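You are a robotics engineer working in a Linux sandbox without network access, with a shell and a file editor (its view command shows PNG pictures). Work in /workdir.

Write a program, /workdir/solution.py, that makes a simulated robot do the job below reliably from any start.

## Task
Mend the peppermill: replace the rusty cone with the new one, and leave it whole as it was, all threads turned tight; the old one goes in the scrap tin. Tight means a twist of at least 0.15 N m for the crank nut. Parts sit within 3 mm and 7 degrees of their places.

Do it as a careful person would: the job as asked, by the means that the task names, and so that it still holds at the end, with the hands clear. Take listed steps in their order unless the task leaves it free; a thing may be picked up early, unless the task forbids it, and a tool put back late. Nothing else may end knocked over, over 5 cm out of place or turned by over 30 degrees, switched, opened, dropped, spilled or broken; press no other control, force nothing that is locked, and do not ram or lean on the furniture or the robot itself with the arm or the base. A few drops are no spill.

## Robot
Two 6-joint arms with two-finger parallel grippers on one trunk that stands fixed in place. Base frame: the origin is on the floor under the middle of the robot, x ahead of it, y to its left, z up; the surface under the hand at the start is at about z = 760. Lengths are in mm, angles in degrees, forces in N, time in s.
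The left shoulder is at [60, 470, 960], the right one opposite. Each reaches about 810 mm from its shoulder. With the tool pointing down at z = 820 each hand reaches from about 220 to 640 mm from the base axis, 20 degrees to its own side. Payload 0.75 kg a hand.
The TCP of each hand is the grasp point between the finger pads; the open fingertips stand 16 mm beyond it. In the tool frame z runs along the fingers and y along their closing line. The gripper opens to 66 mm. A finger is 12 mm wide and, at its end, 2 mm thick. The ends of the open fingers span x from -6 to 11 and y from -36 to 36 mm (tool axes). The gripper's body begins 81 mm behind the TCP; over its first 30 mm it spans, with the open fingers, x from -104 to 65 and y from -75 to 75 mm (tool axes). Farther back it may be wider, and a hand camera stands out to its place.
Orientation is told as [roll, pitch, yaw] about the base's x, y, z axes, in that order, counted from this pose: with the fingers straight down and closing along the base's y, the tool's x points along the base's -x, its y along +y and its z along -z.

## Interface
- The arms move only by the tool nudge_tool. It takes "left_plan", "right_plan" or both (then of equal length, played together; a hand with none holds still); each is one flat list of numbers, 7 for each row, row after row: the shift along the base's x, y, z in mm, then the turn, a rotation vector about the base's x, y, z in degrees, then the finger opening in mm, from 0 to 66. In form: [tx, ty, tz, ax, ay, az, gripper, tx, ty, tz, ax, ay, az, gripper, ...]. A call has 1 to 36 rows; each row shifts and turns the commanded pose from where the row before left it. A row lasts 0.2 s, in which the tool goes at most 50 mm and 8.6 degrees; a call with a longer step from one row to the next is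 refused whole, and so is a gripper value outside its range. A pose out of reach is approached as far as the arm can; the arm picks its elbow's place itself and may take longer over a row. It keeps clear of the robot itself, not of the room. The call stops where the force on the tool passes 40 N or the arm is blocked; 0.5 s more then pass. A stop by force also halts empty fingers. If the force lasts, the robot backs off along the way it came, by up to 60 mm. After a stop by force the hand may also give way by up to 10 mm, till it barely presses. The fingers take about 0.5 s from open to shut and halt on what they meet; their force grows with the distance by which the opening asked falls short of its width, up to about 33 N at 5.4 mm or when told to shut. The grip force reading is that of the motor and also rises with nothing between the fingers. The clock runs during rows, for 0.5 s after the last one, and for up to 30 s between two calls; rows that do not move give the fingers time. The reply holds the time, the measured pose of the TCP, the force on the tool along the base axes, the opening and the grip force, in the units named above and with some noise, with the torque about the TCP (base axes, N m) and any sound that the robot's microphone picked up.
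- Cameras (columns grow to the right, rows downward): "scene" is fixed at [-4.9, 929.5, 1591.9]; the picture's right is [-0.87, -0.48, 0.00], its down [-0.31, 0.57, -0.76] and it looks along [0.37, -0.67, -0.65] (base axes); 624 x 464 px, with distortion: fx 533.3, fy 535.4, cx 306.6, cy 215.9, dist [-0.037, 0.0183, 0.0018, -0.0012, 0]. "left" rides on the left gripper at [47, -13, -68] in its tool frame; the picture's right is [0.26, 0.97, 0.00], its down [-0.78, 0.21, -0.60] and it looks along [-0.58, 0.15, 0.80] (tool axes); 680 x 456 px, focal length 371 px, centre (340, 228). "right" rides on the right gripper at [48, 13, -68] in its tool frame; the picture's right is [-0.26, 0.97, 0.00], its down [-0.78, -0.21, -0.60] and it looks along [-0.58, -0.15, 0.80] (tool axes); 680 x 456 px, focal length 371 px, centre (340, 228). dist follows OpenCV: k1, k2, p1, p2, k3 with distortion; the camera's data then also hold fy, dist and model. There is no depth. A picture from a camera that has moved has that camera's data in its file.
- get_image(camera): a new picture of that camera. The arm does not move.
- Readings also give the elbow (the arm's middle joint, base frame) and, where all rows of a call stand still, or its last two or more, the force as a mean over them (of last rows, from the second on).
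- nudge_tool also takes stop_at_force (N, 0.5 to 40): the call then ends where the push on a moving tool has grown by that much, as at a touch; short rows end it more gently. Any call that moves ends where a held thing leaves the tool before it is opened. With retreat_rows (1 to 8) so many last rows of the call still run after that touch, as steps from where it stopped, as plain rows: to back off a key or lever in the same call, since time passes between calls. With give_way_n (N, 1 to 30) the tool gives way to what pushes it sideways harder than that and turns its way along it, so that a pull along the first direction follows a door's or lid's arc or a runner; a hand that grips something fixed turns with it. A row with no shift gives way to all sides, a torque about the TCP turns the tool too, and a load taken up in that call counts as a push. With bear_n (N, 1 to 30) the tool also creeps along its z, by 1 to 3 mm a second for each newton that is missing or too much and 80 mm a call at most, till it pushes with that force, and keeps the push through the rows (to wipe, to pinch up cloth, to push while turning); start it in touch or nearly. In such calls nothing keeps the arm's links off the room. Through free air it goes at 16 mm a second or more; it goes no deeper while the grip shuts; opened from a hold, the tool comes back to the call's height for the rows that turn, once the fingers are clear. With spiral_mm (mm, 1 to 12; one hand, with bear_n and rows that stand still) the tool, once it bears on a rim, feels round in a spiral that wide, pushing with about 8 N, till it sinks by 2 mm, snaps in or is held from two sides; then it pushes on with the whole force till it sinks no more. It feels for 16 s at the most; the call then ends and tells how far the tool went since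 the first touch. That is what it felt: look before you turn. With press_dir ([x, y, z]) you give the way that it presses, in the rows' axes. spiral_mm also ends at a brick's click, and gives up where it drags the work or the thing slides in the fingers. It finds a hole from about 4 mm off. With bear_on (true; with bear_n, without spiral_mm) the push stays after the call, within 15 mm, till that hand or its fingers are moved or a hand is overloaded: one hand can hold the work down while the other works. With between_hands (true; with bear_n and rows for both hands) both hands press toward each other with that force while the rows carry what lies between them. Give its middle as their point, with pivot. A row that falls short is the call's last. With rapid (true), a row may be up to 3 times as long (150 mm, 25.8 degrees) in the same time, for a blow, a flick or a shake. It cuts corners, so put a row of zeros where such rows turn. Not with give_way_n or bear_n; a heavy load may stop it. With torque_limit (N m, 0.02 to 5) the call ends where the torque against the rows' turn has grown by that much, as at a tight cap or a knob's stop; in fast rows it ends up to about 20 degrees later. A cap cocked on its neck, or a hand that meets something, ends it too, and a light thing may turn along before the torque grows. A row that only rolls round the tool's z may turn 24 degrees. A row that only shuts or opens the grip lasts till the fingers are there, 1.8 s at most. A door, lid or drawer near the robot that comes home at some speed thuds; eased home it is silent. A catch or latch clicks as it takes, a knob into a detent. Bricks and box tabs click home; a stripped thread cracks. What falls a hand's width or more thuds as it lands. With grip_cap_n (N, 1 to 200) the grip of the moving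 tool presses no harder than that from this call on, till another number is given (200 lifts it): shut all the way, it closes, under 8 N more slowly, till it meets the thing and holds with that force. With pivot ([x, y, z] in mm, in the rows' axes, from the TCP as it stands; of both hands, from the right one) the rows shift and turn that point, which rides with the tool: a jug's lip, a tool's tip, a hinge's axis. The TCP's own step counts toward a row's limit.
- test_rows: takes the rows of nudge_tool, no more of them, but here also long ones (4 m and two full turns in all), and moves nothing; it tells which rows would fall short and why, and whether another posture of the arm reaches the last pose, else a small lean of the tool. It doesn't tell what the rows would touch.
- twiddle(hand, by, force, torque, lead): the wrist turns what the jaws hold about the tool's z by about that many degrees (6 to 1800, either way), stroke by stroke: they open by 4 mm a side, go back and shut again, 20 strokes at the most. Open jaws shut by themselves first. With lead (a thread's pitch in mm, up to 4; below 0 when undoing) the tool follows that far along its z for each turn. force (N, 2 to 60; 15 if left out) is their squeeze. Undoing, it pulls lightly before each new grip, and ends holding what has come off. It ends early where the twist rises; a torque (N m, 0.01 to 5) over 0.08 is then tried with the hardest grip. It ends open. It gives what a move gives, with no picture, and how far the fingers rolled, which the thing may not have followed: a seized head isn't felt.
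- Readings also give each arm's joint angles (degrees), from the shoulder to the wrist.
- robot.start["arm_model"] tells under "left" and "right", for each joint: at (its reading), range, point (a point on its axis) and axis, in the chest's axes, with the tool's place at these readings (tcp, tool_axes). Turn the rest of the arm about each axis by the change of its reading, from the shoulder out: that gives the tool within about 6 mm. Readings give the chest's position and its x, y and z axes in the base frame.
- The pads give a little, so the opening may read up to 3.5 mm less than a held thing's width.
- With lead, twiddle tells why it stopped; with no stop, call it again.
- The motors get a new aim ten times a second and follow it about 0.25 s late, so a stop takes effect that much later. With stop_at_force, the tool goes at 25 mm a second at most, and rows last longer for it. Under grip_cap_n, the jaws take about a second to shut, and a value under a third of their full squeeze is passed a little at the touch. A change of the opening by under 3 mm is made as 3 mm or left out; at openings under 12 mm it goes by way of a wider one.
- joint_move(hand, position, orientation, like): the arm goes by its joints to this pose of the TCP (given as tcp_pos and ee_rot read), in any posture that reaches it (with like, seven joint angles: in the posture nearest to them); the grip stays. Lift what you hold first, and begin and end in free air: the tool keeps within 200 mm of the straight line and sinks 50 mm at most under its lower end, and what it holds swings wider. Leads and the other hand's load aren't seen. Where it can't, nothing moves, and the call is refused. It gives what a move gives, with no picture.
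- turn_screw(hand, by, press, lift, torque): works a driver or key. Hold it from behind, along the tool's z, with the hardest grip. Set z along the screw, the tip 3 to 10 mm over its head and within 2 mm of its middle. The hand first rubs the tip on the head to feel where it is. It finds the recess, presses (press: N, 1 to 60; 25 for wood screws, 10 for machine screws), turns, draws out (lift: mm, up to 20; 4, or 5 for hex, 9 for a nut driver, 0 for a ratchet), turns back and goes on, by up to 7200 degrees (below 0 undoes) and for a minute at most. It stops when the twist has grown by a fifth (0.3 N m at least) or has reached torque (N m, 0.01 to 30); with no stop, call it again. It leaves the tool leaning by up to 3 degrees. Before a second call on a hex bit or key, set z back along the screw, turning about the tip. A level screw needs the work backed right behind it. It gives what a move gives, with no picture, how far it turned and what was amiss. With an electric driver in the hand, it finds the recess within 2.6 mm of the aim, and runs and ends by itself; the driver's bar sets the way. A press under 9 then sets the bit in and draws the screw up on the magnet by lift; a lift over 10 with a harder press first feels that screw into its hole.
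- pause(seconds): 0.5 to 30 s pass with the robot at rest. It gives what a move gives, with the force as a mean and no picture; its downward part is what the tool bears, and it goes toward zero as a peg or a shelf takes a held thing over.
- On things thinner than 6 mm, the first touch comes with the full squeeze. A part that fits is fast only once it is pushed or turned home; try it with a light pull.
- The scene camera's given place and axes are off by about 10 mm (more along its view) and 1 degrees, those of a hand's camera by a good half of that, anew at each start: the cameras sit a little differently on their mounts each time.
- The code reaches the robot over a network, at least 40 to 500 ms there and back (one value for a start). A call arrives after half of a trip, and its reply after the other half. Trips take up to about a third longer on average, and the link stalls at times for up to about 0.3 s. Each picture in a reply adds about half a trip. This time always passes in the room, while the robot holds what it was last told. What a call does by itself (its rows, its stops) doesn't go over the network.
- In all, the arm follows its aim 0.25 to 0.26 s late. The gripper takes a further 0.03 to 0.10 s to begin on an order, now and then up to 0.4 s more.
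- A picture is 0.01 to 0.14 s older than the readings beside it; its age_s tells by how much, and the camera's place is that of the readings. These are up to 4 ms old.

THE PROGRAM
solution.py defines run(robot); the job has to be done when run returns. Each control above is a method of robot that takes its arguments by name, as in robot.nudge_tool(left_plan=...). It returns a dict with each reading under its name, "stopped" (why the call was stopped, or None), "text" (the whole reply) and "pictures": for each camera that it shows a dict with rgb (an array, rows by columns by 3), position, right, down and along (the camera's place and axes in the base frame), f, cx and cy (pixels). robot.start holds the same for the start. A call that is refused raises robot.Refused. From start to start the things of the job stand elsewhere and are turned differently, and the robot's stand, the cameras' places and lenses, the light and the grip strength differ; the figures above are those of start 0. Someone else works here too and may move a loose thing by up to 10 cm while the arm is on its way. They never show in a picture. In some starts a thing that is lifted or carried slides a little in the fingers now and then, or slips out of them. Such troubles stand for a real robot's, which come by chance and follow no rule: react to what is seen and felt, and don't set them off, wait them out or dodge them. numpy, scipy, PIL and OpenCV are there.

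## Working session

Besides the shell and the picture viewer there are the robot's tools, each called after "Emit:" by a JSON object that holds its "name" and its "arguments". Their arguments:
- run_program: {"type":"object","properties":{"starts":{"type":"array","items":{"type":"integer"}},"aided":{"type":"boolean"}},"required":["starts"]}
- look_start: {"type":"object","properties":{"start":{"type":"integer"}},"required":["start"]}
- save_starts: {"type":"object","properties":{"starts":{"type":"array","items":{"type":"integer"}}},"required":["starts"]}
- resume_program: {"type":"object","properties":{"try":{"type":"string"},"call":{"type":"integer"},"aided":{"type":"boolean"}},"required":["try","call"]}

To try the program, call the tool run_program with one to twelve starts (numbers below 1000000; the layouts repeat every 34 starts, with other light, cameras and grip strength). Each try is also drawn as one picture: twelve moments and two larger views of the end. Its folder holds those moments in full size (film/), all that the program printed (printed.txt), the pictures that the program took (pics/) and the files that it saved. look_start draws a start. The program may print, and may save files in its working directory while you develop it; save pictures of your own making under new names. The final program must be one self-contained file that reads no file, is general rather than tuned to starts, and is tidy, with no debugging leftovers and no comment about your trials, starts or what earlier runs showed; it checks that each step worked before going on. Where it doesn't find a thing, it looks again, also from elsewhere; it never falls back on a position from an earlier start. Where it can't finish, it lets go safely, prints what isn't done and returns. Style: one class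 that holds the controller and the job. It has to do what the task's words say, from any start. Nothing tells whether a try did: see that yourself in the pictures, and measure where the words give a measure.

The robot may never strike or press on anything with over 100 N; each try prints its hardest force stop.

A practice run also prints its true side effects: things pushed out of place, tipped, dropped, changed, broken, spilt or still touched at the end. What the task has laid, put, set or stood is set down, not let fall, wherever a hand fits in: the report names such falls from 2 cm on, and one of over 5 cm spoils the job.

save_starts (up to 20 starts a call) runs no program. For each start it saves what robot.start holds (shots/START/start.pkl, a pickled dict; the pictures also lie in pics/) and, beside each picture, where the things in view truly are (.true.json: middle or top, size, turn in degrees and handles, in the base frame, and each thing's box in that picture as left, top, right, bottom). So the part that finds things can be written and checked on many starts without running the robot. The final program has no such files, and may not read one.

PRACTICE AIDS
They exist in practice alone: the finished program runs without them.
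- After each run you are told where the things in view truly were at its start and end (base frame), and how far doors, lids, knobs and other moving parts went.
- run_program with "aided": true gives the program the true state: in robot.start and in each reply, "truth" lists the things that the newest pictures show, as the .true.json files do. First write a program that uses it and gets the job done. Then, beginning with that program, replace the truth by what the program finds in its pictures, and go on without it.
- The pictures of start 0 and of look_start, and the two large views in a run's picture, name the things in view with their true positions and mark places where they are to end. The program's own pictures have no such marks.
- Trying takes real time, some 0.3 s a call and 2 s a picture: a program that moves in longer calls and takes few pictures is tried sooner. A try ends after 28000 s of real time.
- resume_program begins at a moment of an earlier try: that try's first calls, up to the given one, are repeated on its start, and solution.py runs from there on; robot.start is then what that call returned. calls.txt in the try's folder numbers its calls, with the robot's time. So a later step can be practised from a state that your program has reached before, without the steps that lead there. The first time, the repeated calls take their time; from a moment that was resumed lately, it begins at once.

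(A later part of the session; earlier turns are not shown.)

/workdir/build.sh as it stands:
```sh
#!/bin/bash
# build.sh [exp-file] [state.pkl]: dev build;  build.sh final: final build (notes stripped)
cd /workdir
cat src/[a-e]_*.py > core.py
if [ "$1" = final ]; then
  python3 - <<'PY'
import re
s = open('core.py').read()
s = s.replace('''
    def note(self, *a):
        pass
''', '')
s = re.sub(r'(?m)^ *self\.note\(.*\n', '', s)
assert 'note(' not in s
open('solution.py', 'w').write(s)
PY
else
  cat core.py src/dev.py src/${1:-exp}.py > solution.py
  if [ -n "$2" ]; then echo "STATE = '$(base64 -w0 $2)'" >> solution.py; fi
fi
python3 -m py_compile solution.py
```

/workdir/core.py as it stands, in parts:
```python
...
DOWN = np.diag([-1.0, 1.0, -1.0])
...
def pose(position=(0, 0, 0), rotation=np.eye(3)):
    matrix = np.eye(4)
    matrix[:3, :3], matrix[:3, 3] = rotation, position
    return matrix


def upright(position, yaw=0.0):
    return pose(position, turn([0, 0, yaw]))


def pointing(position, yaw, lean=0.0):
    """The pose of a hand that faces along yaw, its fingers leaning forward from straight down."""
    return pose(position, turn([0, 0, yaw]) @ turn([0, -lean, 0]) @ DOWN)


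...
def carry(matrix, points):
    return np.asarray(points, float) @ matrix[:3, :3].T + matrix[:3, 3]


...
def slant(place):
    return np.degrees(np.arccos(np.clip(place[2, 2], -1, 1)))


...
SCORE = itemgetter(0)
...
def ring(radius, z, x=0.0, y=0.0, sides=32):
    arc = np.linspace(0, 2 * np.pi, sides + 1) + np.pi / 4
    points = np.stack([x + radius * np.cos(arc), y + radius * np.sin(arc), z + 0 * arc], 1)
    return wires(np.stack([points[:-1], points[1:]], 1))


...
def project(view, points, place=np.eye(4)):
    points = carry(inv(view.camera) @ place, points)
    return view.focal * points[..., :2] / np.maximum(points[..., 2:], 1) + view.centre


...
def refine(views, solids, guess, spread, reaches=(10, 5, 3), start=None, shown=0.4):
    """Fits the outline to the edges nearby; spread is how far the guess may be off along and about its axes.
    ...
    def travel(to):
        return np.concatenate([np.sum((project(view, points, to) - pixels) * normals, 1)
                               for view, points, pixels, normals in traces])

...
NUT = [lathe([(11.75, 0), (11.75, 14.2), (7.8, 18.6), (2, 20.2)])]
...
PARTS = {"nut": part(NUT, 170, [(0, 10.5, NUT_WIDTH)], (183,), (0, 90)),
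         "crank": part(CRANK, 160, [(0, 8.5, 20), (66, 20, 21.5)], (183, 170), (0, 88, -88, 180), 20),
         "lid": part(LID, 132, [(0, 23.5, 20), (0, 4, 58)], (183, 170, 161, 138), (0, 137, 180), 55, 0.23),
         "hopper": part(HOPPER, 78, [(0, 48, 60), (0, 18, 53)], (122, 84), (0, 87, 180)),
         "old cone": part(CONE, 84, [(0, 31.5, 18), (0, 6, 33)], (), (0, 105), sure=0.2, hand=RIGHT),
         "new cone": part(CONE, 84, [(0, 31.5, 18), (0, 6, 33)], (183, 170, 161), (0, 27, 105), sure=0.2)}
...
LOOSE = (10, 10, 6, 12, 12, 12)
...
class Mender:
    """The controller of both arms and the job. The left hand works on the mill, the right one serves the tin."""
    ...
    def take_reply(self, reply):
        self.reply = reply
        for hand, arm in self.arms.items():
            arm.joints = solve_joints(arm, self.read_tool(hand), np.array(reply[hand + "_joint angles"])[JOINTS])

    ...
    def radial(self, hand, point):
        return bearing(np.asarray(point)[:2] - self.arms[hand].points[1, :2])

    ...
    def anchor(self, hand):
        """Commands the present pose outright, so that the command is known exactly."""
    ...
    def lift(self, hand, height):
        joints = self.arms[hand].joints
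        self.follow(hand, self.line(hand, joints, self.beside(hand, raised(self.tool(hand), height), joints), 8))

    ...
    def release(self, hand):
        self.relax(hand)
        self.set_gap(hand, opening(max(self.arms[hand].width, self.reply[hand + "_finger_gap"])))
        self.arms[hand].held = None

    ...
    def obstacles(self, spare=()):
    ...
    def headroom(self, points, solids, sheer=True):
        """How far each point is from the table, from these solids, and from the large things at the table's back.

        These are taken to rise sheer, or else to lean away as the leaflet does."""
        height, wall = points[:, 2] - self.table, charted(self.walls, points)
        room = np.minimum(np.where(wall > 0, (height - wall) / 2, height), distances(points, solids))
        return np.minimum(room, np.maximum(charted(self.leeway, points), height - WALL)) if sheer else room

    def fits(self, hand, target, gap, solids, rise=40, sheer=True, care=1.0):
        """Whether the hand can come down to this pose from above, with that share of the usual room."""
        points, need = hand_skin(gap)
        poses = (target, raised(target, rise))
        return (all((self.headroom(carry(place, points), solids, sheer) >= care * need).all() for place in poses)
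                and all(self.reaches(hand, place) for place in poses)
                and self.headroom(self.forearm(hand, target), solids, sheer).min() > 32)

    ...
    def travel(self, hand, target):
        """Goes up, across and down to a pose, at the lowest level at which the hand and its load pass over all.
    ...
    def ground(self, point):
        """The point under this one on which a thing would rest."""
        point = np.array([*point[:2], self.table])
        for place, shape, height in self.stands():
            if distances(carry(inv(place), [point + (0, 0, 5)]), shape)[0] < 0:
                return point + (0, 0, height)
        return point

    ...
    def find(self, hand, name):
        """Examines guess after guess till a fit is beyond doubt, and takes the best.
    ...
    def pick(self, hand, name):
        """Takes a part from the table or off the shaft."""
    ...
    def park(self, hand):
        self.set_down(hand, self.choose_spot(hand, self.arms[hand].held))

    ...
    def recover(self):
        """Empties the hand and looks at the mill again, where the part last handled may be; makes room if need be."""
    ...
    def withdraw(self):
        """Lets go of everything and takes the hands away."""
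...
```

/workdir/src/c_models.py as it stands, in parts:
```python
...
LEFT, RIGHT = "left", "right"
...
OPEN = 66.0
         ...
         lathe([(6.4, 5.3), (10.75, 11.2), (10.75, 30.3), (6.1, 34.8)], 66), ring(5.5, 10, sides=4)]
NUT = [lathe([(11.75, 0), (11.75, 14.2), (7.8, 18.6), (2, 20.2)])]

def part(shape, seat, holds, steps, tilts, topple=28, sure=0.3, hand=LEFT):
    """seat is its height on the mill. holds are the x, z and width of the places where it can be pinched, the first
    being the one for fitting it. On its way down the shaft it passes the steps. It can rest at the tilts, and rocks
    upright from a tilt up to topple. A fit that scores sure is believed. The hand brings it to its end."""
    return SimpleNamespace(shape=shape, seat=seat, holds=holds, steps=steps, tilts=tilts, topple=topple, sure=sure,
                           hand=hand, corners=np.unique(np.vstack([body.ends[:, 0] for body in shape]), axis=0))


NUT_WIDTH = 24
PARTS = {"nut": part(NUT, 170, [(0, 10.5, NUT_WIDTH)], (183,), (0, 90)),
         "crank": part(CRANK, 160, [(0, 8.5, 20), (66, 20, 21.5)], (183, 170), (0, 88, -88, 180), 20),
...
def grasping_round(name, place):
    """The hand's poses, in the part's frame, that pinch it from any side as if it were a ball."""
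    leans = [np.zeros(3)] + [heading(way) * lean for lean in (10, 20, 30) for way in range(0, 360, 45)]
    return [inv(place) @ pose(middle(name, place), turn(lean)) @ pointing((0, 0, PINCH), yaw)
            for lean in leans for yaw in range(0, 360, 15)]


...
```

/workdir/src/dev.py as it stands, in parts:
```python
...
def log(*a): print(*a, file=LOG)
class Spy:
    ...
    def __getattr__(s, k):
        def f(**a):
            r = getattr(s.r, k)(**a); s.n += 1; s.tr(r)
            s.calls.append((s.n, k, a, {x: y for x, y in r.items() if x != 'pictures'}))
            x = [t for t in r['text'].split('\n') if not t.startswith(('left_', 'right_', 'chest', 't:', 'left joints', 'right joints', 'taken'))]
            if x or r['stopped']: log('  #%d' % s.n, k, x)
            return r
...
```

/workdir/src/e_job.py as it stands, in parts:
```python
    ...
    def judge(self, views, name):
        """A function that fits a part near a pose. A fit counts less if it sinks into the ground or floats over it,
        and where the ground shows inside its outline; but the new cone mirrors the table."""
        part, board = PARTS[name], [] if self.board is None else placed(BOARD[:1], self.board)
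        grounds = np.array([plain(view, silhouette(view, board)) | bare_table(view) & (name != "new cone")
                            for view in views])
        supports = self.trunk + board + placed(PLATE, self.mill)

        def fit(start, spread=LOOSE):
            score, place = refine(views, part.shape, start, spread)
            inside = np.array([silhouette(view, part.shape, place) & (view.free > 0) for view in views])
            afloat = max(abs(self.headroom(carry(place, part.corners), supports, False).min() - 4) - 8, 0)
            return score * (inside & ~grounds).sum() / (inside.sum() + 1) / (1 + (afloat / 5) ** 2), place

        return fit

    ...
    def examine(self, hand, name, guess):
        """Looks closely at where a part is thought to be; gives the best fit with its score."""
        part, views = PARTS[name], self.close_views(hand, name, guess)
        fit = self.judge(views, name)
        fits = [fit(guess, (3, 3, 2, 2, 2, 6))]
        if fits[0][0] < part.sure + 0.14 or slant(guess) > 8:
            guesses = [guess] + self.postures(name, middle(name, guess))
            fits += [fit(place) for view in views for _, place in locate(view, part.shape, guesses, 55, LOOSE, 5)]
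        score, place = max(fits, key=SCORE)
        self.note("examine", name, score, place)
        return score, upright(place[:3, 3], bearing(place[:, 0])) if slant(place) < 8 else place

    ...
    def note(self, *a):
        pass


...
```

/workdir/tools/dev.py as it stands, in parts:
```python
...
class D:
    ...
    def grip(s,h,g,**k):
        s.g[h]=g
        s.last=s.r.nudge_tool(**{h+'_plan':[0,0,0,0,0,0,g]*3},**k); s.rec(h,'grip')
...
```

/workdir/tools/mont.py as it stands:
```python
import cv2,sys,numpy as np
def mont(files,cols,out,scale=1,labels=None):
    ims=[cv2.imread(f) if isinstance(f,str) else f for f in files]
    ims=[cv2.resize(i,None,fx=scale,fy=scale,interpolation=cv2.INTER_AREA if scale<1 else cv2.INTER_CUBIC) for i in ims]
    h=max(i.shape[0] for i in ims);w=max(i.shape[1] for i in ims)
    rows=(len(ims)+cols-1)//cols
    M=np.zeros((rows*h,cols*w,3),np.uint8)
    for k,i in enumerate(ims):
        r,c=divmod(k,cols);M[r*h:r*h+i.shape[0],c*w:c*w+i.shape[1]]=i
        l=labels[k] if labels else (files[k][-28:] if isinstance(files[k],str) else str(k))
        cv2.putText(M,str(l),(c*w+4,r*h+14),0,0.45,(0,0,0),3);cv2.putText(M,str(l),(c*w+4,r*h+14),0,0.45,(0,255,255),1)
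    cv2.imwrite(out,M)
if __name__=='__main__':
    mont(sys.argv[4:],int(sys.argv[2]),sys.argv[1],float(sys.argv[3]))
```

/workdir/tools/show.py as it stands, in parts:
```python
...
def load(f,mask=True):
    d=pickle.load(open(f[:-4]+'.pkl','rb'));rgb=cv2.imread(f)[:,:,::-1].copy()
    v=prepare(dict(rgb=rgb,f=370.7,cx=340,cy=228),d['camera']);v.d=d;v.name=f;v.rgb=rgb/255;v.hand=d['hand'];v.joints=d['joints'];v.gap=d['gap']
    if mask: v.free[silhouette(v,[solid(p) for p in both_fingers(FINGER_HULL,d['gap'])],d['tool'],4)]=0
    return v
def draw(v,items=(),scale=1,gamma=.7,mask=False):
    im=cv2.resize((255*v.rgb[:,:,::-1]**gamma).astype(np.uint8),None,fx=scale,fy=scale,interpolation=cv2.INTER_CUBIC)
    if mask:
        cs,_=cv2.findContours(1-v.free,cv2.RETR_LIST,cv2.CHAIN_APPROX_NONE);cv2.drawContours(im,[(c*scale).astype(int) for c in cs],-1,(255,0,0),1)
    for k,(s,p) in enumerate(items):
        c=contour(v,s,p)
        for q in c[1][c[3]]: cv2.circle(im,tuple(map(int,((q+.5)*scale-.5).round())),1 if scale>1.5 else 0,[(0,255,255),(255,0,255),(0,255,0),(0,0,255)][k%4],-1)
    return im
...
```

Emit:
{"name": "resume_program", "arguments": {"try": "047_start177", "call": 219}}

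```text
start 177: the program ran to its end; ended at 928 s after 224 calls; force stops 1, the hardest at 49 N; side effects: none; picture: runs/048_start177/film.png
truly, at the start (base frame, mm): peppermill middle [393.0, 119.0, 851.0], turned -63.0 degrees; new cone middle [361.0, 359.0, 789.0], turned 61.0 degrees; brass hopper middle [398.0, 122.0, 868.0], turned -63.0 degrees; hopper lid middle [398.0, 122.0, 906.0], turned -63.0 degrees; mill crank middle [413.0, 92.0, 938.0], turned -63.0 degrees; crank nut middle [398.0, 122.0, 940.0], turned -63.0 degrees; scrap top [427.0, -130.0, 764.0], turned -70.0 degrees; scrap tin middle [427.0, -130.0, 772.0], turned -70.0 degrees; spares board middle [390.0, 378.0, 771.0], turned -68.0 degrees
truly, at the end (base frame, mm): peppermill middle [407.0, 112.0, 851.0], turned -59.0 degrees; new cone middle [361.0, 359.0, 789.0], turned 61.0 degrees; brass hopper middle [412.0, 115.0, 868.0], turned -59.0 degrees; hopper lid middle [412.0, 115.0, 906.0], turned -59.0 degrees; crank nut middle [258.0, 310.0, 770.0], turned -7.0 degrees; scrap top [427.0, -130.0, 764.0], turned -70.0 degrees; spares board middle [390.0, 378.0, 771.0], turned -68.0 degrees; scrap tin middle [427.0, -130.0, 772.0], turned -70.0 degrees
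```

```bash
cd /workdir; grep -v "^#.* mill\|hover\|saved" runs/048_start177/log.txt | cut -c1-190 | head -110
```

```text
#224 examine nut 0.67 [308.5 225.8 758.3] yaw -11 tilt 1
#233 closed nut 0.00 err [-0.  -0.3  0.2  0.1  0.2 -0.1] F [1.2, -1.1, 0.2] gap 22.6
#235 grip nut 0.63 [-0.5 -0.1 -0.3  0.2  0.3  0. ]
#244 examine nut 0.54 [305.8 254.5 770. ] yaw -130 tilt 92
ROUND 0 tilt 92.26136729137832
#249 examine nut 0.55 [306.1 254.7 769.7] yaw -130 tilt 91
#254 examine nut 0.53 [305.9 254.9 770.6] yaw -129 tilt 92
#262 closed nut 0.00 err [-0.2  0.2  0.2  0.   0.   0.1] F [-1.1, 1.0, 1.0] gap 19.4
#264 grip nut 0.59 [ 0.8 -2.2 -3.1  5.9  5.2 -7.7]
   closing line to axis 1.0 lean 94
#267 grip nut 0.65 [ 0.4  0.1  0.7  0.1  0.1 -0.2]
#270 down nut 0.00 err [ 0.7  0.9  0.8  0.1 -0.2  0.3] F [-1.0, 0.5, 11.8] gap 19.1
#278 examine nut 0.56 [294.3 268.  769.7] yaw -15 tilt 88
#283 examine nut 0.54 [294.2 267.9 769.5] yaw -15 tilt 88
#297 closed nut 0.00 err [ 0.3  0.1 -0.7 -0.1  0.1  0. ] F [0.4, -2.1, -0.2] gap 22.0
#299 grip nut 0.60 [ 0.3  0.4 -0.6  0.9 -0.3  0.2]
   closing line to axis 0.0 lean 61
#301 grip nut 0.65 [-0.1 -0.4  0.4 -2.1  1.2 -0.2]
#304 down nut 0.00 err [-1.8  0.5 -0.2  0.   0.2 -0. ] F [-3.9, 1.7, 5.5] gap 22.0
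#312 examine nut 0.64 [277.2 261.1 758.5] yaw -47 tilt 1
UPRIGHT after 2
#317 examine nut 0.67 [277.1 261.2 758.5] yaw -47 tilt 1
#327 closed nut 0.00 err [-0.3  0.4 -0.4  0.3  0.2  0.6] F [0.6, 0.5, -0.5] gap 21.2
#329 grip nut 0.59 [ 1.5 -1.4 -0.   0.1 -0.6  0. ]
  #330 nudge_tool ['stops so far: 1, the hardest at 49 N', 'stopped in row 23 (left hand): the force on the tool passed its limit at 49 N (the readings are from after the stop); the commande
  #331 joint_move ['stops so far: 1, the hardest at 49 N']
prep trouble stopped in row 23 (left hand): the force on the tool passed its limit at 49 N (the readings are from after the stop); the commanded pose is now the measured one
  #332 nudge_tool ['stops so far: 1, the hardest at 49 N']
#333 grip nut 0.62 [ 0.3 -0.1 -0.4 -0.1 -0.3  0. ]
  #334 nudge_tool ['stops so far: 1, the hardest at 49 N']
  #335 nudge_tool ['stops so far: 1, the hardest at 49 N']
  #336 nudge_tool ['stops so far: 1, the hardest at 49 N']
#336 down nut 0.00 err [ 0.7 -1.1 -0.5 -0.  -0.1 -0.2] F [-1.4, 0.8, 8.2] gap 21.2
  #337 nudge_tool ['stops so far: 1, the hardest at 49 N']
  #338 nudge_tool ['stops so far: 1, the hardest at 49 N']
  #339 nudge_tool ['stops so far: 1, the hardest at 49 N']
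  #340 nudge_tool ['stops so far: 1, the hardest at 49 N']
  #341 nudge_tool ['stops so far: 1, the hardest at 49 N']
  #342 nudge_tool ['stops so far: 1, the hardest at 49 N']
  #344 nudge_tool ['stops so far: 1, the hardest at 49 N']
  #345 nudge_tool ['stops so far: 1, the hardest at 49 N']
  #347 nudge_tool ['stops so far: 1, the hardest at 49 N']
#348 examine nut 0.69 [275.7 259.4 759.1] yaw -48 tilt 2
UPRIGHT after 0
  #349 nudge_tool ['stops so far: 1, the hardest at 49 N']
  #350 nudge_tool ['stops so far: 1, the hardest at 49 N']
  #352 nudge_tool ['stops so far: 1, the hardest at 49 N']
#353 examine nut 0.68 [275.9 259.5 758.3] yaw -47 tilt 1
  #354 nudge_tool ['stops so far: 1, the hardest at 49 N']
  #355 nudge_tool ['stops so far: 1, the hardest at 49 N']
  #357 nudge_tool ['stops so far: 1, the hardest at 49 N']
  #358 nudge_tool ['stops so far: 1, the hardest at 49 N']
  #359 nudge_tool ['stops so far: 1, the hardest at 49 N']
  #360 nudge_tool ['stops so far: 1, the hardest at 49 N']
  #361 nudge_tool ['stops so far: 1, the hardest at 49 N']
  #362 nudge_tool ['stops so far: 1, the hardest at 49 N']
  #363 nudge_tool ['stops so far: 1, the hardest at 49 N']
  #364 nudge_tool ['stops so far: 1, the hardest at 49 N']
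#364 closed nut 0.00 err [-0.3 -0.2 -0.9  0.2  0.1  0.5] F [-3.4, 2.6, 2.2] gap 21.2
  #365 nudge_tool ['stops so far: 1, the hardest at 49 N']
#366 grip nut 0.60 [-0.4 -0.1 -0.3 -0.  -0.4 -0. ]
  #367 nudge_tool ['stops so far: 1, the hardest at 49 N']
  #368 nudge_tool ['stops so far: 1, the hardest at 49 N']
  #369 nudge_tool ['stops so far: 1, the hardest at 49 N']
  #370 nudge_tool ['stops so far: 1, the hardest at 49 N']
  #371 nudge_tool ['stops so far: 1, the hardest at 49 N']
  #372 nudge_tool ['stops so far: 1, the hardest at 49 N']
  #374 nudge_tool ['stops so far: 1, the hardest at 49 N']
#375 examine nut 0.70 [267.9 273.3 758.9] yaw -50 tilt 2
ROUND 2 tilt 0.0
  #376 nudge_tool ['stops so far: 1, the hardest at 49 N']
  #377 nudge_tool ['stops so far: 1, the hardest at 49 N']
  #379 nudge_tool ['stops so far: 1, the hardest at 49 N']
#380 examine nut 0.64 [267.9 273.3 758.8] yaw -50 tilt 1
UPRIGHT after 0
  #381 nudge_tool ['stops so far: 1, the hardest at 49 N']
  #382 nudge_tool ['stops so far: 1, the hardest at 49 N']
  #384 nudge_tool ['stops so far: 1, the hardest at 49 N']
#385 examine nut 0.63 [267.8 273.2 759.1] yaw -50 tilt 1
  #386 nudge_tool ['stops so far: 1, the hardest at 49 N']
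  #387 nudge_tool ['stops so far: 1, the hardest at 49 N']
  #389 nudge_tool ['stops so far: 1, the hardest at 49 N']
  #390 nudge_tool ['stops so far: 1, the hardest at 49 N']
  #391 nudge_tool ['stops so far: 1, the hardest at 49 N']
  #392 nudge_tool ['stops so far: 1, the hardest at 49 N']
  #393 nudge_tool ['stops so far: 1, the hardest at 49 N']
#393 closed nut 0.00 err [ 0.9 -0.9 -0.5 -0.3 -0.2  0.6] F [1.3, -1.2, 1.0] gap 22.9
  #394 nudge_tool ['stops so far: 1, the hardest at 49 N']
#395 grip nut 0.59 [ 0.6 -0.7 -0.4 -0.3 -0.5 -0.1]
  #396 nudge_tool ['stops so far: 1, the hardest at 49 N']
  #397 nudge_tool ['stops so far: 1, the hardest at 49 N']
  #398 nudge_tool ['stops so far: 1, the hardest at 49 N']
  #399 nudge_tool ['stops so far: 1, the hardest at 49 N']
  #400 nudge_tool ['stops so far: 1, the hardest at 49 N']
  #401 nudge_tool ['stops so far: 1, the hardest at 49 N']
  #403 nudge_tool ['stops so far: 1, the hardest at 49 N']
#404 examine nut 0.68 [259.  286.6 759.4] yaw 2 tilt 2
ROUND 3 tilt 0.0
  #405 nudge_tool ['stops so far: 1, the hardest at 49 N']
  #406 nudge_tool ['stops so far: 1, the hardest at 49 N']
  #408 nudge_tool ['stops so far: 1, the hardest at 49 N']
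#409 examine nut 0.69 [259.  286.4 758.8] yaw 2 tilt 1
UPRIGHT after 0
  #410 nudge_tool ['stops so far: 1, the hardest at 49 N']
  #411 nudge_tool ['stops so far: 1, the hardest at 49 N']
  #413 nudge_tool ['stops so far: 1, the hardest at 49 N']
#414 examine nut 0.64 [258.6 286.4 759.2] yaw 2 tilt 1
  #415 nudge_tool ['stops so far: 1, the hardest at 49 N']
  #416 nudge_tool ['stops so far: 1, the hardest at 49 N']
  #418 nudge_tool ['stops so far: 1, the hardest at 49 N']
```

```bash
cd /workdir; sed -i "s/'right joints', 'taken'))/'right joints', 'taken', 'stops so far'))/" src/dev.py; cat > src/exp3.py <<'E'
def exp(m, L):
    rng = np.random.default_rng(7)
    grasps = m.grasps
    force = SimpleNamespace(on=False)
    def g(hand, name, place, holds):
        out = grasps(hand, name, place, holds)
        if force.on and slant(place) > 60:
            out = [x for x in grasping_round(name, place) if 0.3 < abs(x[2, 1]) < 0.88 and slant(place @ x) > 155]
            out = [out[k] for k in rng.permutation(len(out))]
        return out
    m.grasps = g
    m.setbacks = 0
    m.pick(LEFT, 'nut')
    spot = np.array([330, 520, m.table])
    for yaw in (0, 30, -30, 60):
        t = pointing(spot + (0, 0, 65), m.radial(LEFT, spot) + yaw, -48)
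        if m.fits(LEFT, t, 40, m.obstacles()): break
    else: log('no pose'); return
    m.travel(LEFT, t)
    m.release(LEFT); m.places['nut'] = upright(spot); m.lift(LEFT, 40)
    for k in range(9):
        force.on = k < 6
        try:
            m.find(LEFT, 'nut')
            if slant(m.places['nut']) < 8: log('UPRIGHT after', k); break
            m.pick(LEFT, 'nut'); log('   closing line to axis', m.arms[LEFT].grip[1, 2].round(2), 'lean', round(180 - slant(m.arms[LEFT].grip)))
            force.on = False
            m.park(LEFT)
        except Trouble as t: log('TROUBLE', t); m.recover()
    m.withdraw()
E
./build.sh exp3 runs/047_start177/state_219.pkl
```

```text
(no output)
```

Emit:
{"name": "resume_program", "arguments": {"try": "047_start177", "call": 219}}

```text
start 177: the program ran to its end; ended at 586 s after 65 calls; force stops 0; side effects: none; picture: runs/049_start177/film.png
truly, at the start (base frame, mm): peppermill middle [393.0, 119.0, 851.0], turned -63.0 degrees; new cone middle [361.0, 359.0, 789.0], turned 61.0 degrees; brass hopper middle [398.0, 122.0, 868.0], turned -63.0 degrees; hopper lid middle [398.0, 122.0, 906.0], turned -63.0 degrees; mill crank middle [413.0, 92.0, 938.0], turned -63.0 degrees; crank nut middle [398.0, 122.0, 940.0], turned -63.0 degrees; scrap top [427.0, -130.0, 764.0], turned -70.0 degrees; scrap tin middle [427.0, -130.0, 772.0], turned -70.0 degrees; spares board middle [390.0, 378.0, 771.0], turned -68.0 degrees
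truly, at the end (base frame, mm): peppermill middle [391.0, 127.0, 851.0], turned -57.0 degrees; new cone middle [361.0, 359.0, 789.0], turned 61.0 degrees; brass hopper middle [396.0, 131.0, 868.0], turned -57.0 degrees; hopper lid middle [396.0, 131.0, 906.0], turned -57.0 degrees; crank nut middle [274.0, 502.0, 770.0], turned -105.0 degrees; scrap top [427.0, -130.0, 764.0], turned -70.0 degrees; spares board middle [390.0, 378.0, 771.0], turned -68.0 degrees; scrap tin middle [427.0, -130.0, 772.0], turned -70.0 degrees
```

```bash
cd /workdir; grep -v "^#.* mill\|hover\|saved" runs/049_start177/log.txt | cut -c1-150 | head -70
```

```text
#224 examine nut 0.63 [308.3 226.  758.8] yaw -11 tilt 1
#232 closed nut 0.00 err [ 0.3  0.9  0.2  0.1 -0.  -0.2] F [1.6, -0.7, 0.4] gap 22.6
#234 grip nut 0.62 [ 0.9  0.8 -0.3 -0.3 -0.1  0. ]
#243 examine nut 0.32 [279.4 505.6 768.7] yaw -33 tilt 78
#253 examine nut 0.73 [273.8 497.  765.9] yaw -1 tilt 16
#258 examine nut 0.73 [274.  497.  765.8] yaw -1 tilt 16
#266 closed nut 0.00 err [-0.3 -0.4 -0.5  0.2  0.2  0.4] F [1.5, 1.1, 0.4] gap 21.2
#268 grip nut 0.69 [ 0.1  0.2 -1.6 -0.9  1.   0. ]
   closing line to axis -0.0 lean 1
#270 grip nut 0.71 [ 0.2  0.1 -0.2  0.3 -0.2  0.1]
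#273 down nut 1.81 err [ 1.2  0.6  1.8 -0.  -0.2  0.3] F [-2.7, -0.6, 20.0] gap 21.2
#281 examine nut 0.59 [276.2 499.8 765.5] yaw -44 tilt 1
UPRIGHT after 1
```

```bash
cd /workdir; ls runs/049_start177/*.png; python3 - <<'E'
import sys; sys.path.insert(0,'tools')
from mont import mont
import glob
fs=sorted(glob.glob('runs/049_start177/v2[4-9]*.png'))
mont(fs[:15],4,'v/m.png',0.55)
E
```

```text
runs/049_start177/film.png
runs/049_start177/v222.png
runs/049_start177/v224.png
runs/049_start177/v227.png
runs/049_start177/v234.png
runs/049_start177/v241.png
runs/049_start177/v243.png
runs/049_start177/v245.png
runs/049_start177/v247.png
runs/049_start177/v249.png
runs/049_start177/v251.png
runs/049_start177/v253.png
runs/049_start177/v256.png
runs/049_start177/v258.png
runs/049_start177/v261.png
runs/049_start177/v268.png
runs/049_start177/v270.png
runs/049_start177/v279.png
runs/049_start177/v281.png
```

View /workdir/v/m.png

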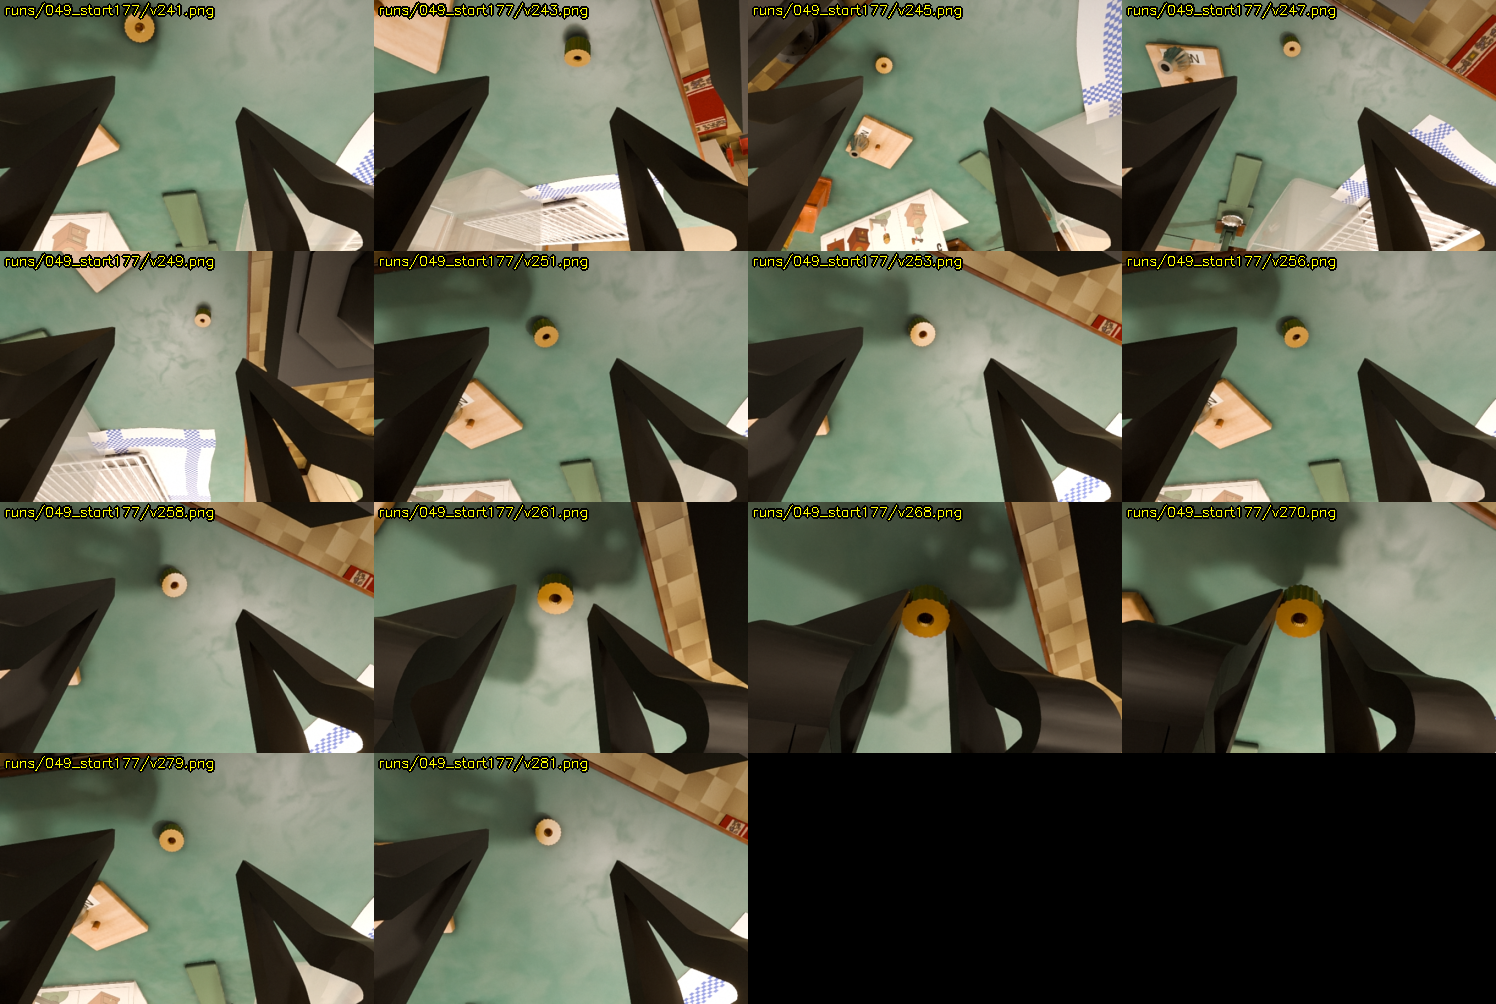

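```bash
cd /workdir; cat > tools/t26.py <<'E'
import sys,re; sys.path[:0]=['/workdir','/workdir/tools']
from show import *
import core
R='runs/049_start177/'
cases=[([R+'v251.png',R+'v253.png'],(273.8,497,765.9)),([R+'v256.png',R+'v258.png'],(274,497,765.8)),([R+'v279.png',R+'v281.png'],(276.2,499.8,765.5))]
for f in sorted(glob.glob('runs/04[347]*/log.txt')):
    for l in open(f):
        m=re.match(r'#(\d+) examine nut (\d\.\d\d) \[(.*)\] yaw .* tilt (\d+)',l)
        if m and int(m[4])<8 and float(m[2])>.4:
            vs=[x for x in sorted(glob.glob(f[:-7]+'v*.png')) if int(x[-7:-4])<=int(m[1])][-2:]
            cases.append((vs,np.array(m[3].split(),float)))
ims=[]
for k,(fs,p) in enumerate(cases):
    vs=[load(f) for f in fs]; t=vs[0].d['table']
    s,up=refine(vs,NUT,upright(p),LOOSE)
    out=[]
    for r,n in ((3.2,0),(3.2,1),(3.2,3),(3.5,3),(2.9,3)):
        s2,dn=refine(vs,NUT[:1]+[ring(r,0)]*n,upright(up[:3,3])@pose((0,0,14.2),DOWN),LOOSE); out.append(s2)
        if k<3 and (r,n)==(3.2,3):
            im=draw(vs[1],[(NUT[:1]+[ring(r,0)],dn)],4); x,y=(project(vs[1],np.array([[0,0,7.]]),dn)[0]*4).astype(int); ims.append(im[y-150:y+150,x-150:x+150])
    print(fs[1][5:],'up %.2f h %.1f tilt %.0f'%(s,up[2,3]-t,slant(up)),'down',np.array(out),'h %.1f'%(dn[2,3]-20.2-t))
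mont(ims,3,'v/m.png')
E
python3 tools/t26.py
```

```text
049_start177/v253.png up 0.73 h 7.4 tilt 16 down [0.73 0.69 0.65 0.67 0.62] h 0.6
049_start177/v258.png up 0.73 h 7.3 tilt 16 down [0.73 0.69 0.65 0.67 0.62] h 0.5
049_start177/v281.png up 0.75 h 8.0 tilt 3 down [0.75 0.7  0.64 0.68 0.6 ] h 1.8
043_start100/v492.png up 0.60 h 0.2 tilt 2 down [0.6  0.53 0.44 0.44 0.45] h -5.7
043_start101/v452.png up 0.67 h -0.2 tilt 2 down [0.67 0.59 0.47 0.45 0.48] h -6.2
043_start102/v486.png up 0.75 h -0.2 tilt 1 down [0.74 0.65 0.52 0.51 0.54] h -6.2
043_start103/v456.png up 0.59 h -0.7 tilt 2 down [0.59 0.51 0.41 0.4  0.42] h -6.9
043_start104/v566.png up 0.66 h -1.3 tilt 1 down [0.66 0.58 0.46 0.45 0.48] h -7.3
043_start105/v474.png up 0.64 h -0.3 tilt 2 down [0.64 0.55 0.44 0.43 0.46] h -6.4
043_start106/v578.png up 0.60 h -0.4 tilt 2 down [0.61 0.53 0.45 0.44 0.46] h -6.3
043_start107/v584.png up 0.71 h 0.0 tilt 1 down [0.7  0.62 0.49 0.48 0.51] h -6.0
043_start108/v488.png up 0.67 h 0.4 tilt 3 down [0.66 0.58 0.48 0.47 0.49] h -5.6
043_start109/v570.png up 0.73 h -0.5 tilt 2 down [0.72 0.63 0.51 0.49 0.52] h -6.5
044_start110/v502.png up 0.53 h -0.5 tilt 2 down [0.52 0.46 0.37 0.36 0.38] h -6.4
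044_start111/v608.png up 0.55 h -0.6 tilt 2 down [0.55 0.48 0.4  0.39 0.41] h -6.5
044_start112/v614.png up 0.56 h -1.1 tilt 2 down [0.58 0.51 0.41 0.4  0.42] h -7.4
044_start113/v507.png up 0.69 h -1.3 tilt 1 down [0.68 0.6  0.49 0.47 0.5 ] h -7.4
044_start114/v483.png up 0.49 h 0.3 tilt 4 down [0.5  0.43 0.35 0.35 0.36] h -5.7
044_start115/v455.png up 0.68 h -1.7 tilt 2 down [0.68 0.58 0.46 0.46 0.47] h -7.9
044_start116/v504.png up 0.58 h -0.6 tilt 2 down [0.58 0.5  0.41 0.4  0.43] h -6.8
044_start117/v597.png up 0.74 h -1.0 tilt 2 down [0.73 0.64 0.51 0.5  0.53] h -7.0
044_start118/v490.png up 0.71 h 0.1 tilt 1 down [0.71 0.62 0.49 0.48 0.5 ] h -5.9
044_start119/v524.png up 0.61 h -0.5 tilt 1 down [0.6  0.51 0.41 0.41 0.43] h -6.5
044_start120/v500.png up 0.60 h -2.0 tilt 2 down [0.61 0.54 0.43 0.42 0.44] h -8.0
044_start121/v515.png up 0.72 h -0.8 tilt 1 down [0.72 0.63 0.52 0.49 0.53] h -6.9
047_start138/v561.png up 0.46 h -0.7 tilt 2 down [0.45 0.39 0.31 0.31 0.33] h -6.9
047_start154/v518.png up 0.63 h -1.1 tilt 2 down [0.62 0.55 0.44 0.42 0.46] h -7.2
047_start156/v505.png up 0.74 h -0.6 tilt 1 down [0.74 0.64 0.51 0.5  0.53] h -6.6
047_start172/v533.png up 0.62 h -0.9 tilt 1 down [0.61 0.54 0.43 0.42 0.44] h -7.0
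047_start174/v569.png up 0.67 h -0.7 tilt 2 down [0.66 0.57 0.46 0.44 0.47] h -6.8
047_start177/v467.png up 0.66 h 0.1 tilt 2 down [0.65 0.57 0.45 0.44 0.47] h -5.9
```

View /workdir/v/m.png

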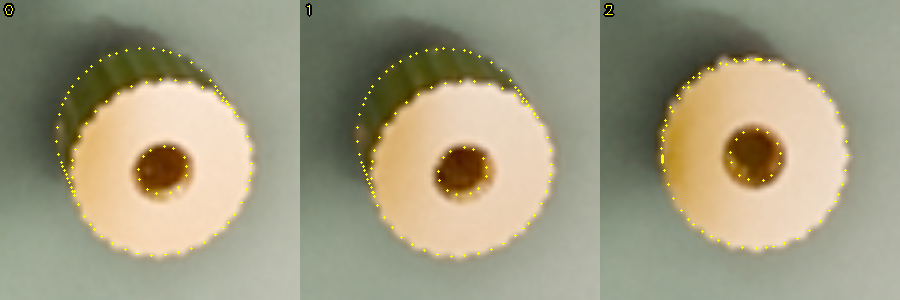

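```bash
cd /workdir; python3 - <<'E'
import sys,re,glob,pickle; sys.path[:0]=['.','tools']
from core import *
H={}
for f in sorted(glob.glob('runs/04[0347]*/log.txt')+glob.glob('runs/039*/log.txt')):
    sf=sorted(glob.glob(f[:-7]+'state_*.pkl'), key=lambda s:int(s.split('_')[-1][:-4]))[1]
    m = Mender.__new__(Mender); m.__dict__.update(pickle.load(open(sf,'rb'))[0])
    for l in open(f):
        x=re.match(r'#(\d+) examine (.*?) (\d\.\d\d) \[(.*)\] yaw .* tilt (\d+)',l)
        if x and int(x[5])<8 and float(x[3])>PARTS[x[2]].sure:
            p=np.array(x[4].split(),float); H.setdefault(x[2],[]).append((p[2]-m.ground(p)[2]+4*(m.ground(p)[2]-m.table==4),float(x[3])))
for n,h in H.items():
    h=np.array(h); f=1/(1+(h[:,0]/15)**2)
    print(n,len(h),'h',np.percentile(h[:,0],[0,3,50,97,100]).round(1),'score',np.percentile(h[:,1],[0,3,50]).round(2),'new',np.percentile(h[:,1]*f,[0,3,50]).round(2))
E
```

```text
new cone 80 h [-1.4 -1.3  0.2  2.   9.4] score [0.24 0.25 0.32] new [0.24 0.25 0.32]
old cone 94 h [-0.2  0.   2.2  7.1  9.2] score [0.26 0.27 0.36] new [0.2  0.23 0.34]
hopper 54 h [-2.6 -2.  -0.3  1.1  1.5] score [0.37 0.43 0.61] new [0.37 0.43 0.6 ]
lid 40 h [-1.6 -1.3 -0.2  1.4  1.7] score [0.44 0.44 0.56] new [0.44 0.44 0.56]
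crank 51 h [-2.1 -1.8 -0.4  1.5  2.1] score [0.36 0.38 0.49] new [0.36 0.38 0.49]
nut 39 h [-2.5 -2.2 -0.6  0.5  0.5] score [0.48 0.48 0.65] new [0.48 0.48 0.65]
```

```bash
cd /workdir; python3 - <<'E'
p='src/c_models.py'; s=open(p).read()
s=s.replace('(7.8, 18.6), (2, 20.2)])]','(7.8, 18.6), (2, 20.2)]), ring(3.8, 0)]').replace('(183,), (0, 90)),','(183,), (0, 90, 123, 180)),')
open(p,'w').write(s)
p='src/e_job.py'; s=open(p).read()
old='''        and where the ground shows inside its outline; but the new cone mirrors the table."""'''
new='''        and where the ground shows inside its outline; but the new cone mirrors the table.

        The nut has the same outline either way up, a little higher or lower, so its height counts for more."""'''
assert old in s; s=s.replace(old,new)
old='''            afloat = max(abs(self.headroom(carry(place, part.corners), supports, False).min() - 4) - 8, 0)
'''
new='''            height = self.headroom(carry(place, part.corners), supports, False).min()
            afloat = max(abs(height - 4) - 8, 0) + 0.4 * abs(height) * (name == "nut")
'''
assert old in s; s=s.replace(old,new)
open(p,'w').write(s)
p='src/exp3.py'; s=open(p).read()
s=s.replace("force.on and slant(place) > 60","force.on and 150 > slant(place) > 60").replace("range(9)","range(11)").replace("k < 6","k < 7")
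open(p,'w').write(s)
E
./build.sh exp3 runs/047_start177/state_219.pkl
```

```text
(no output)
```

Emit:
{"name": "resume_program", "arguments": {"try": "047_start177", "call": 219}}

```text
start 177: the program ran to its end; ended at 513 s after 27 calls; force stops 0; side effects: none; picture: runs/050_start177/film.png
truly, at the start (base frame, mm): peppermill middle [393.0, 119.0, 851.0], turned -63.0 degrees; new cone middle [361.0, 359.0, 789.0], turned 61.0 degrees; brass hopper middle [398.0, 122.0, 868.0], turned -63.0 degrees; hopper lid middle [398.0, 122.0, 906.0], turned -63.0 degrees; mill crank middle [413.0, 92.0, 938.0], turned -63.0 degrees; crank nut middle [398.0, 122.0, 940.0], turned -63.0 degrees; scrap top [427.0, -130.0, 764.0], turned -70.0 degrees; scrap tin middle [427.0, -130.0, 772.0], turned -70.0 degrees; spares board middle [390.0, 378.0, 771.0], turned -68.0 degrees
truly, at the end (base frame, mm): peppermill middle [391.0, 127.0, 851.0], turned -57.0 degrees; new cone middle [361.0, 359.0, 789.0], turned 61.0 degrees; brass hopper middle [396.0, 131.0, 868.0], turned -57.0 degrees; hopper lid middle [396.0, 131.0, 906.0], turned -57.0 degrees; crank nut middle [306.0, 510.0, 770.0], turned -114.0 degrees; scrap top [427.0, -130.0, 764.0], turned -70.0 degrees; spares board middle [390.0, 378.0, 771.0], turned -68.0 degrees; scrap tin middle [427.0, -130.0, 772.0], turned -70.0 degrees
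```

```bash
cd /workdir; grep -v "^#.* mill\|hover\|saved" runs/050_start177/log.txt | cut -c1-150 | head -90
```

```text
#224 examine nut 0.63 [308.3 225.9 758.7] yaw -12 tilt 1
#232 closed nut 0.00 err [ 0.5 -1.  -0.2 -0.1 -0.2 -0.1] F [2.8, -2.8, 1.3] gap 22.6
#234 grip nut 0.63 [ 0.3 -0.8 -0.6  0.2 -0.1 -0.1]
#243 examine nut 0.64 [309.  508.5 758.6] yaw 1 tilt 3
UPRIGHT after 0
```

```bash
cd /workdir; tail -2 runs/049_start177/calls.txt | cut -c1-150; cat > src/exp4.py <<'E'
def exp(m, L):
    rng = np.random.default_rng(7)
    m.take_reply(m.robot.start); m.arms[LEFT].gap = OPEN; m.anchor(LEFT)
    grasps = m.grasps
    force = SimpleNamespace(on=False)
    def g(hand, name, place, holds):
        out = grasps(hand, name, place, holds)
        if force.on and 150 > slant(place) > 60:
            out = [x for x in grasping_round(name, place) if 0.3 < abs(x[2, 1]) < 0.88 and slant(place @ x) > 155]
            out = [out[k] for k in rng.permutation(len(out))]
        return out
    m.grasps = g
    m.setbacks = 0
    m.places['nut'] = upright((276, 500, m.table))
    for k in range(11):
        force.on = k < 7
        try:
            m.find(LEFT, 'nut')
            if slant(m.places['nut']) < 8: log('UPRIGHT after', k); break
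            m.pick(LEFT, 'nut'); log('   closing line to axis', m.arms[LEFT].grip[1, 2].round(2), 'lean', round(180 - slant(m.arms[LEFT].grip)))
            force.on = False
            m.park(LEFT)
        except Trouble as t: log('TROUBLE', t); m.recover()
    m.withdraw()
E
./build.sh exp4 runs/047_start177/state_219.pkl
```

```text
283 582.9 s nudge_tool
284 586.4 s nudge_tool
```

Emit:
{"name": "resume_program", "arguments": {"try": "049_start177", "call": 284}}

```text
start 177: the program ran to its end; ended at 606 s after 9 calls; force stops 0; side effects: none; picture: runs/051_start177/film.png
truly, at the start (base frame, mm): peppermill middle [393.0, 119.0, 851.0], turned -63.0 degrees; new cone middle [361.0, 359.0, 789.0], turned 61.0 degrees; brass hopper middle [398.0, 122.0, 868.0], turned -63.0 degrees; hopper lid middle [398.0, 122.0, 906.0], turned -63.0 degrees; mill crank middle [413.0, 92.0, 938.0], turned -63.0 degrees; crank nut middle [398.0, 122.0, 940.0], turned -63.0 degrees; scrap top [427.0, -130.0, 764.0], turned -70.0 degrees; scrap tin middle [427.0, -130.0, 772.0], turned -70.0 degrees; spares board middle [390.0, 378.0, 771.0], turned -68.0 degrees
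truly, at the end (base frame, mm): peppermill middle [391.0, 127.0, 851.0], turned -57.0 degrees; new cone middle [361.0, 359.0, 789.0], turned 61.0 degrees; brass hopper middle [396.0, 131.0, 868.0], turned -57.0 degrees; hopper lid middle [396.0, 131.0, 906.0], turned -57.0 degrees; crank nut middle [274.0, 502.0, 770.0], turned -105.0 degrees; scrap top [427.0, -130.0, 764.0], turned -70.0 degrees; spares board middle [390.0, 378.0, 771.0], turned -68.0 degrees; scrap tin middle [427.0, -130.0, 772.0], turned -70.0 degrees
```

```bash
cd /workdir; grep -v "^#.* mill\|hover\|saved" runs/051_start177/log.txt | cut -c1-150 | head -90
```

```text
#225 examine nut 0.51 [276.6 499.9 764.8] yaw -0 tilt 1
UPRIGHT after 0
```

```bash
cd /workdir; python3 - <<'E'
p='src/c_models.py'; s=open(p).read()
s=s.replace('''ring(3.8, 0)]
''','''ring(3.8, 0)]
NUT_OVERTURNED = pose((0, 0, 14.2), DOWN)
''')
open(p,'w').write(s)
p='src/e_job.py'; s=open(p).read()
old='''        score, place = max(fits, key=SCORE)
        self.note("examine"'''
new='''        if name == "nut":
            fits.append(fit(max(fits, key=SCORE)[1] @ NUT_OVERTURNED))
        score, place = max(fits, key=SCORE)
        self.note("examine"'''
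assert old in s; s=s.replace(old,new)
open(p,'w').write(s)
E
./build.sh exp4 runs/047_start177/state_219.pkl
```

```text
(no output)
```

Emit:
{"name": "resume_program", "arguments": {"try": "049_start177", "call": 284}}

```text
start 177: the program ran to its end; ended at 1056 s after 251 calls; force stops 0; side effects: none; picture: runs/052_start177/film.png
truly, at the start (base frame, mm): peppermill middle [393.0, 119.0, 851.0], turned -63.0 degrees; new cone middle [361.0, 359.0, 789.0], turned 61.0 degrees; brass hopper middle [398.0, 122.0, 868.0], turned -63.0 degrees; hopper lid middle [398.0, 122.0, 906.0], turned -63.0 degrees; mill crank middle [413.0, 92.0, 938.0], turned -63.0 degrees; crank nut middle [398.0, 122.0, 940.0], turned -63.0 degrees; scrap top [427.0, -130.0, 764.0], turned -70.0 degrees; scrap tin middle [427.0, -130.0, 772.0], turned -70.0 degrees; spares board middle [390.0, 378.0, 771.0], turned -68.0 degrees
truly, at the end (base frame, mm): peppermill middle [391.0, 127.0, 851.0], turned -57.0 degrees; new cone middle [361.0, 359.0, 789.0], turned 61.0 degrees; brass hopper middle [396.0, 131.0, 868.0], turned -57.0 degrees; hopper lid middle [396.0, 131.0, 906.0], turned -57.0 degrees; crank nut middle [275.0, 500.0, 770.0], turned 71.0 degrees; scrap top [427.0, -130.0, 764.0], turned -70.0 degrees; spares board middle [390.0, 378.0, 771.0], turned -68.0 degrees; scrap tin middle [427.0, -130.0, 772.0], turned -70.0 degrees
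```

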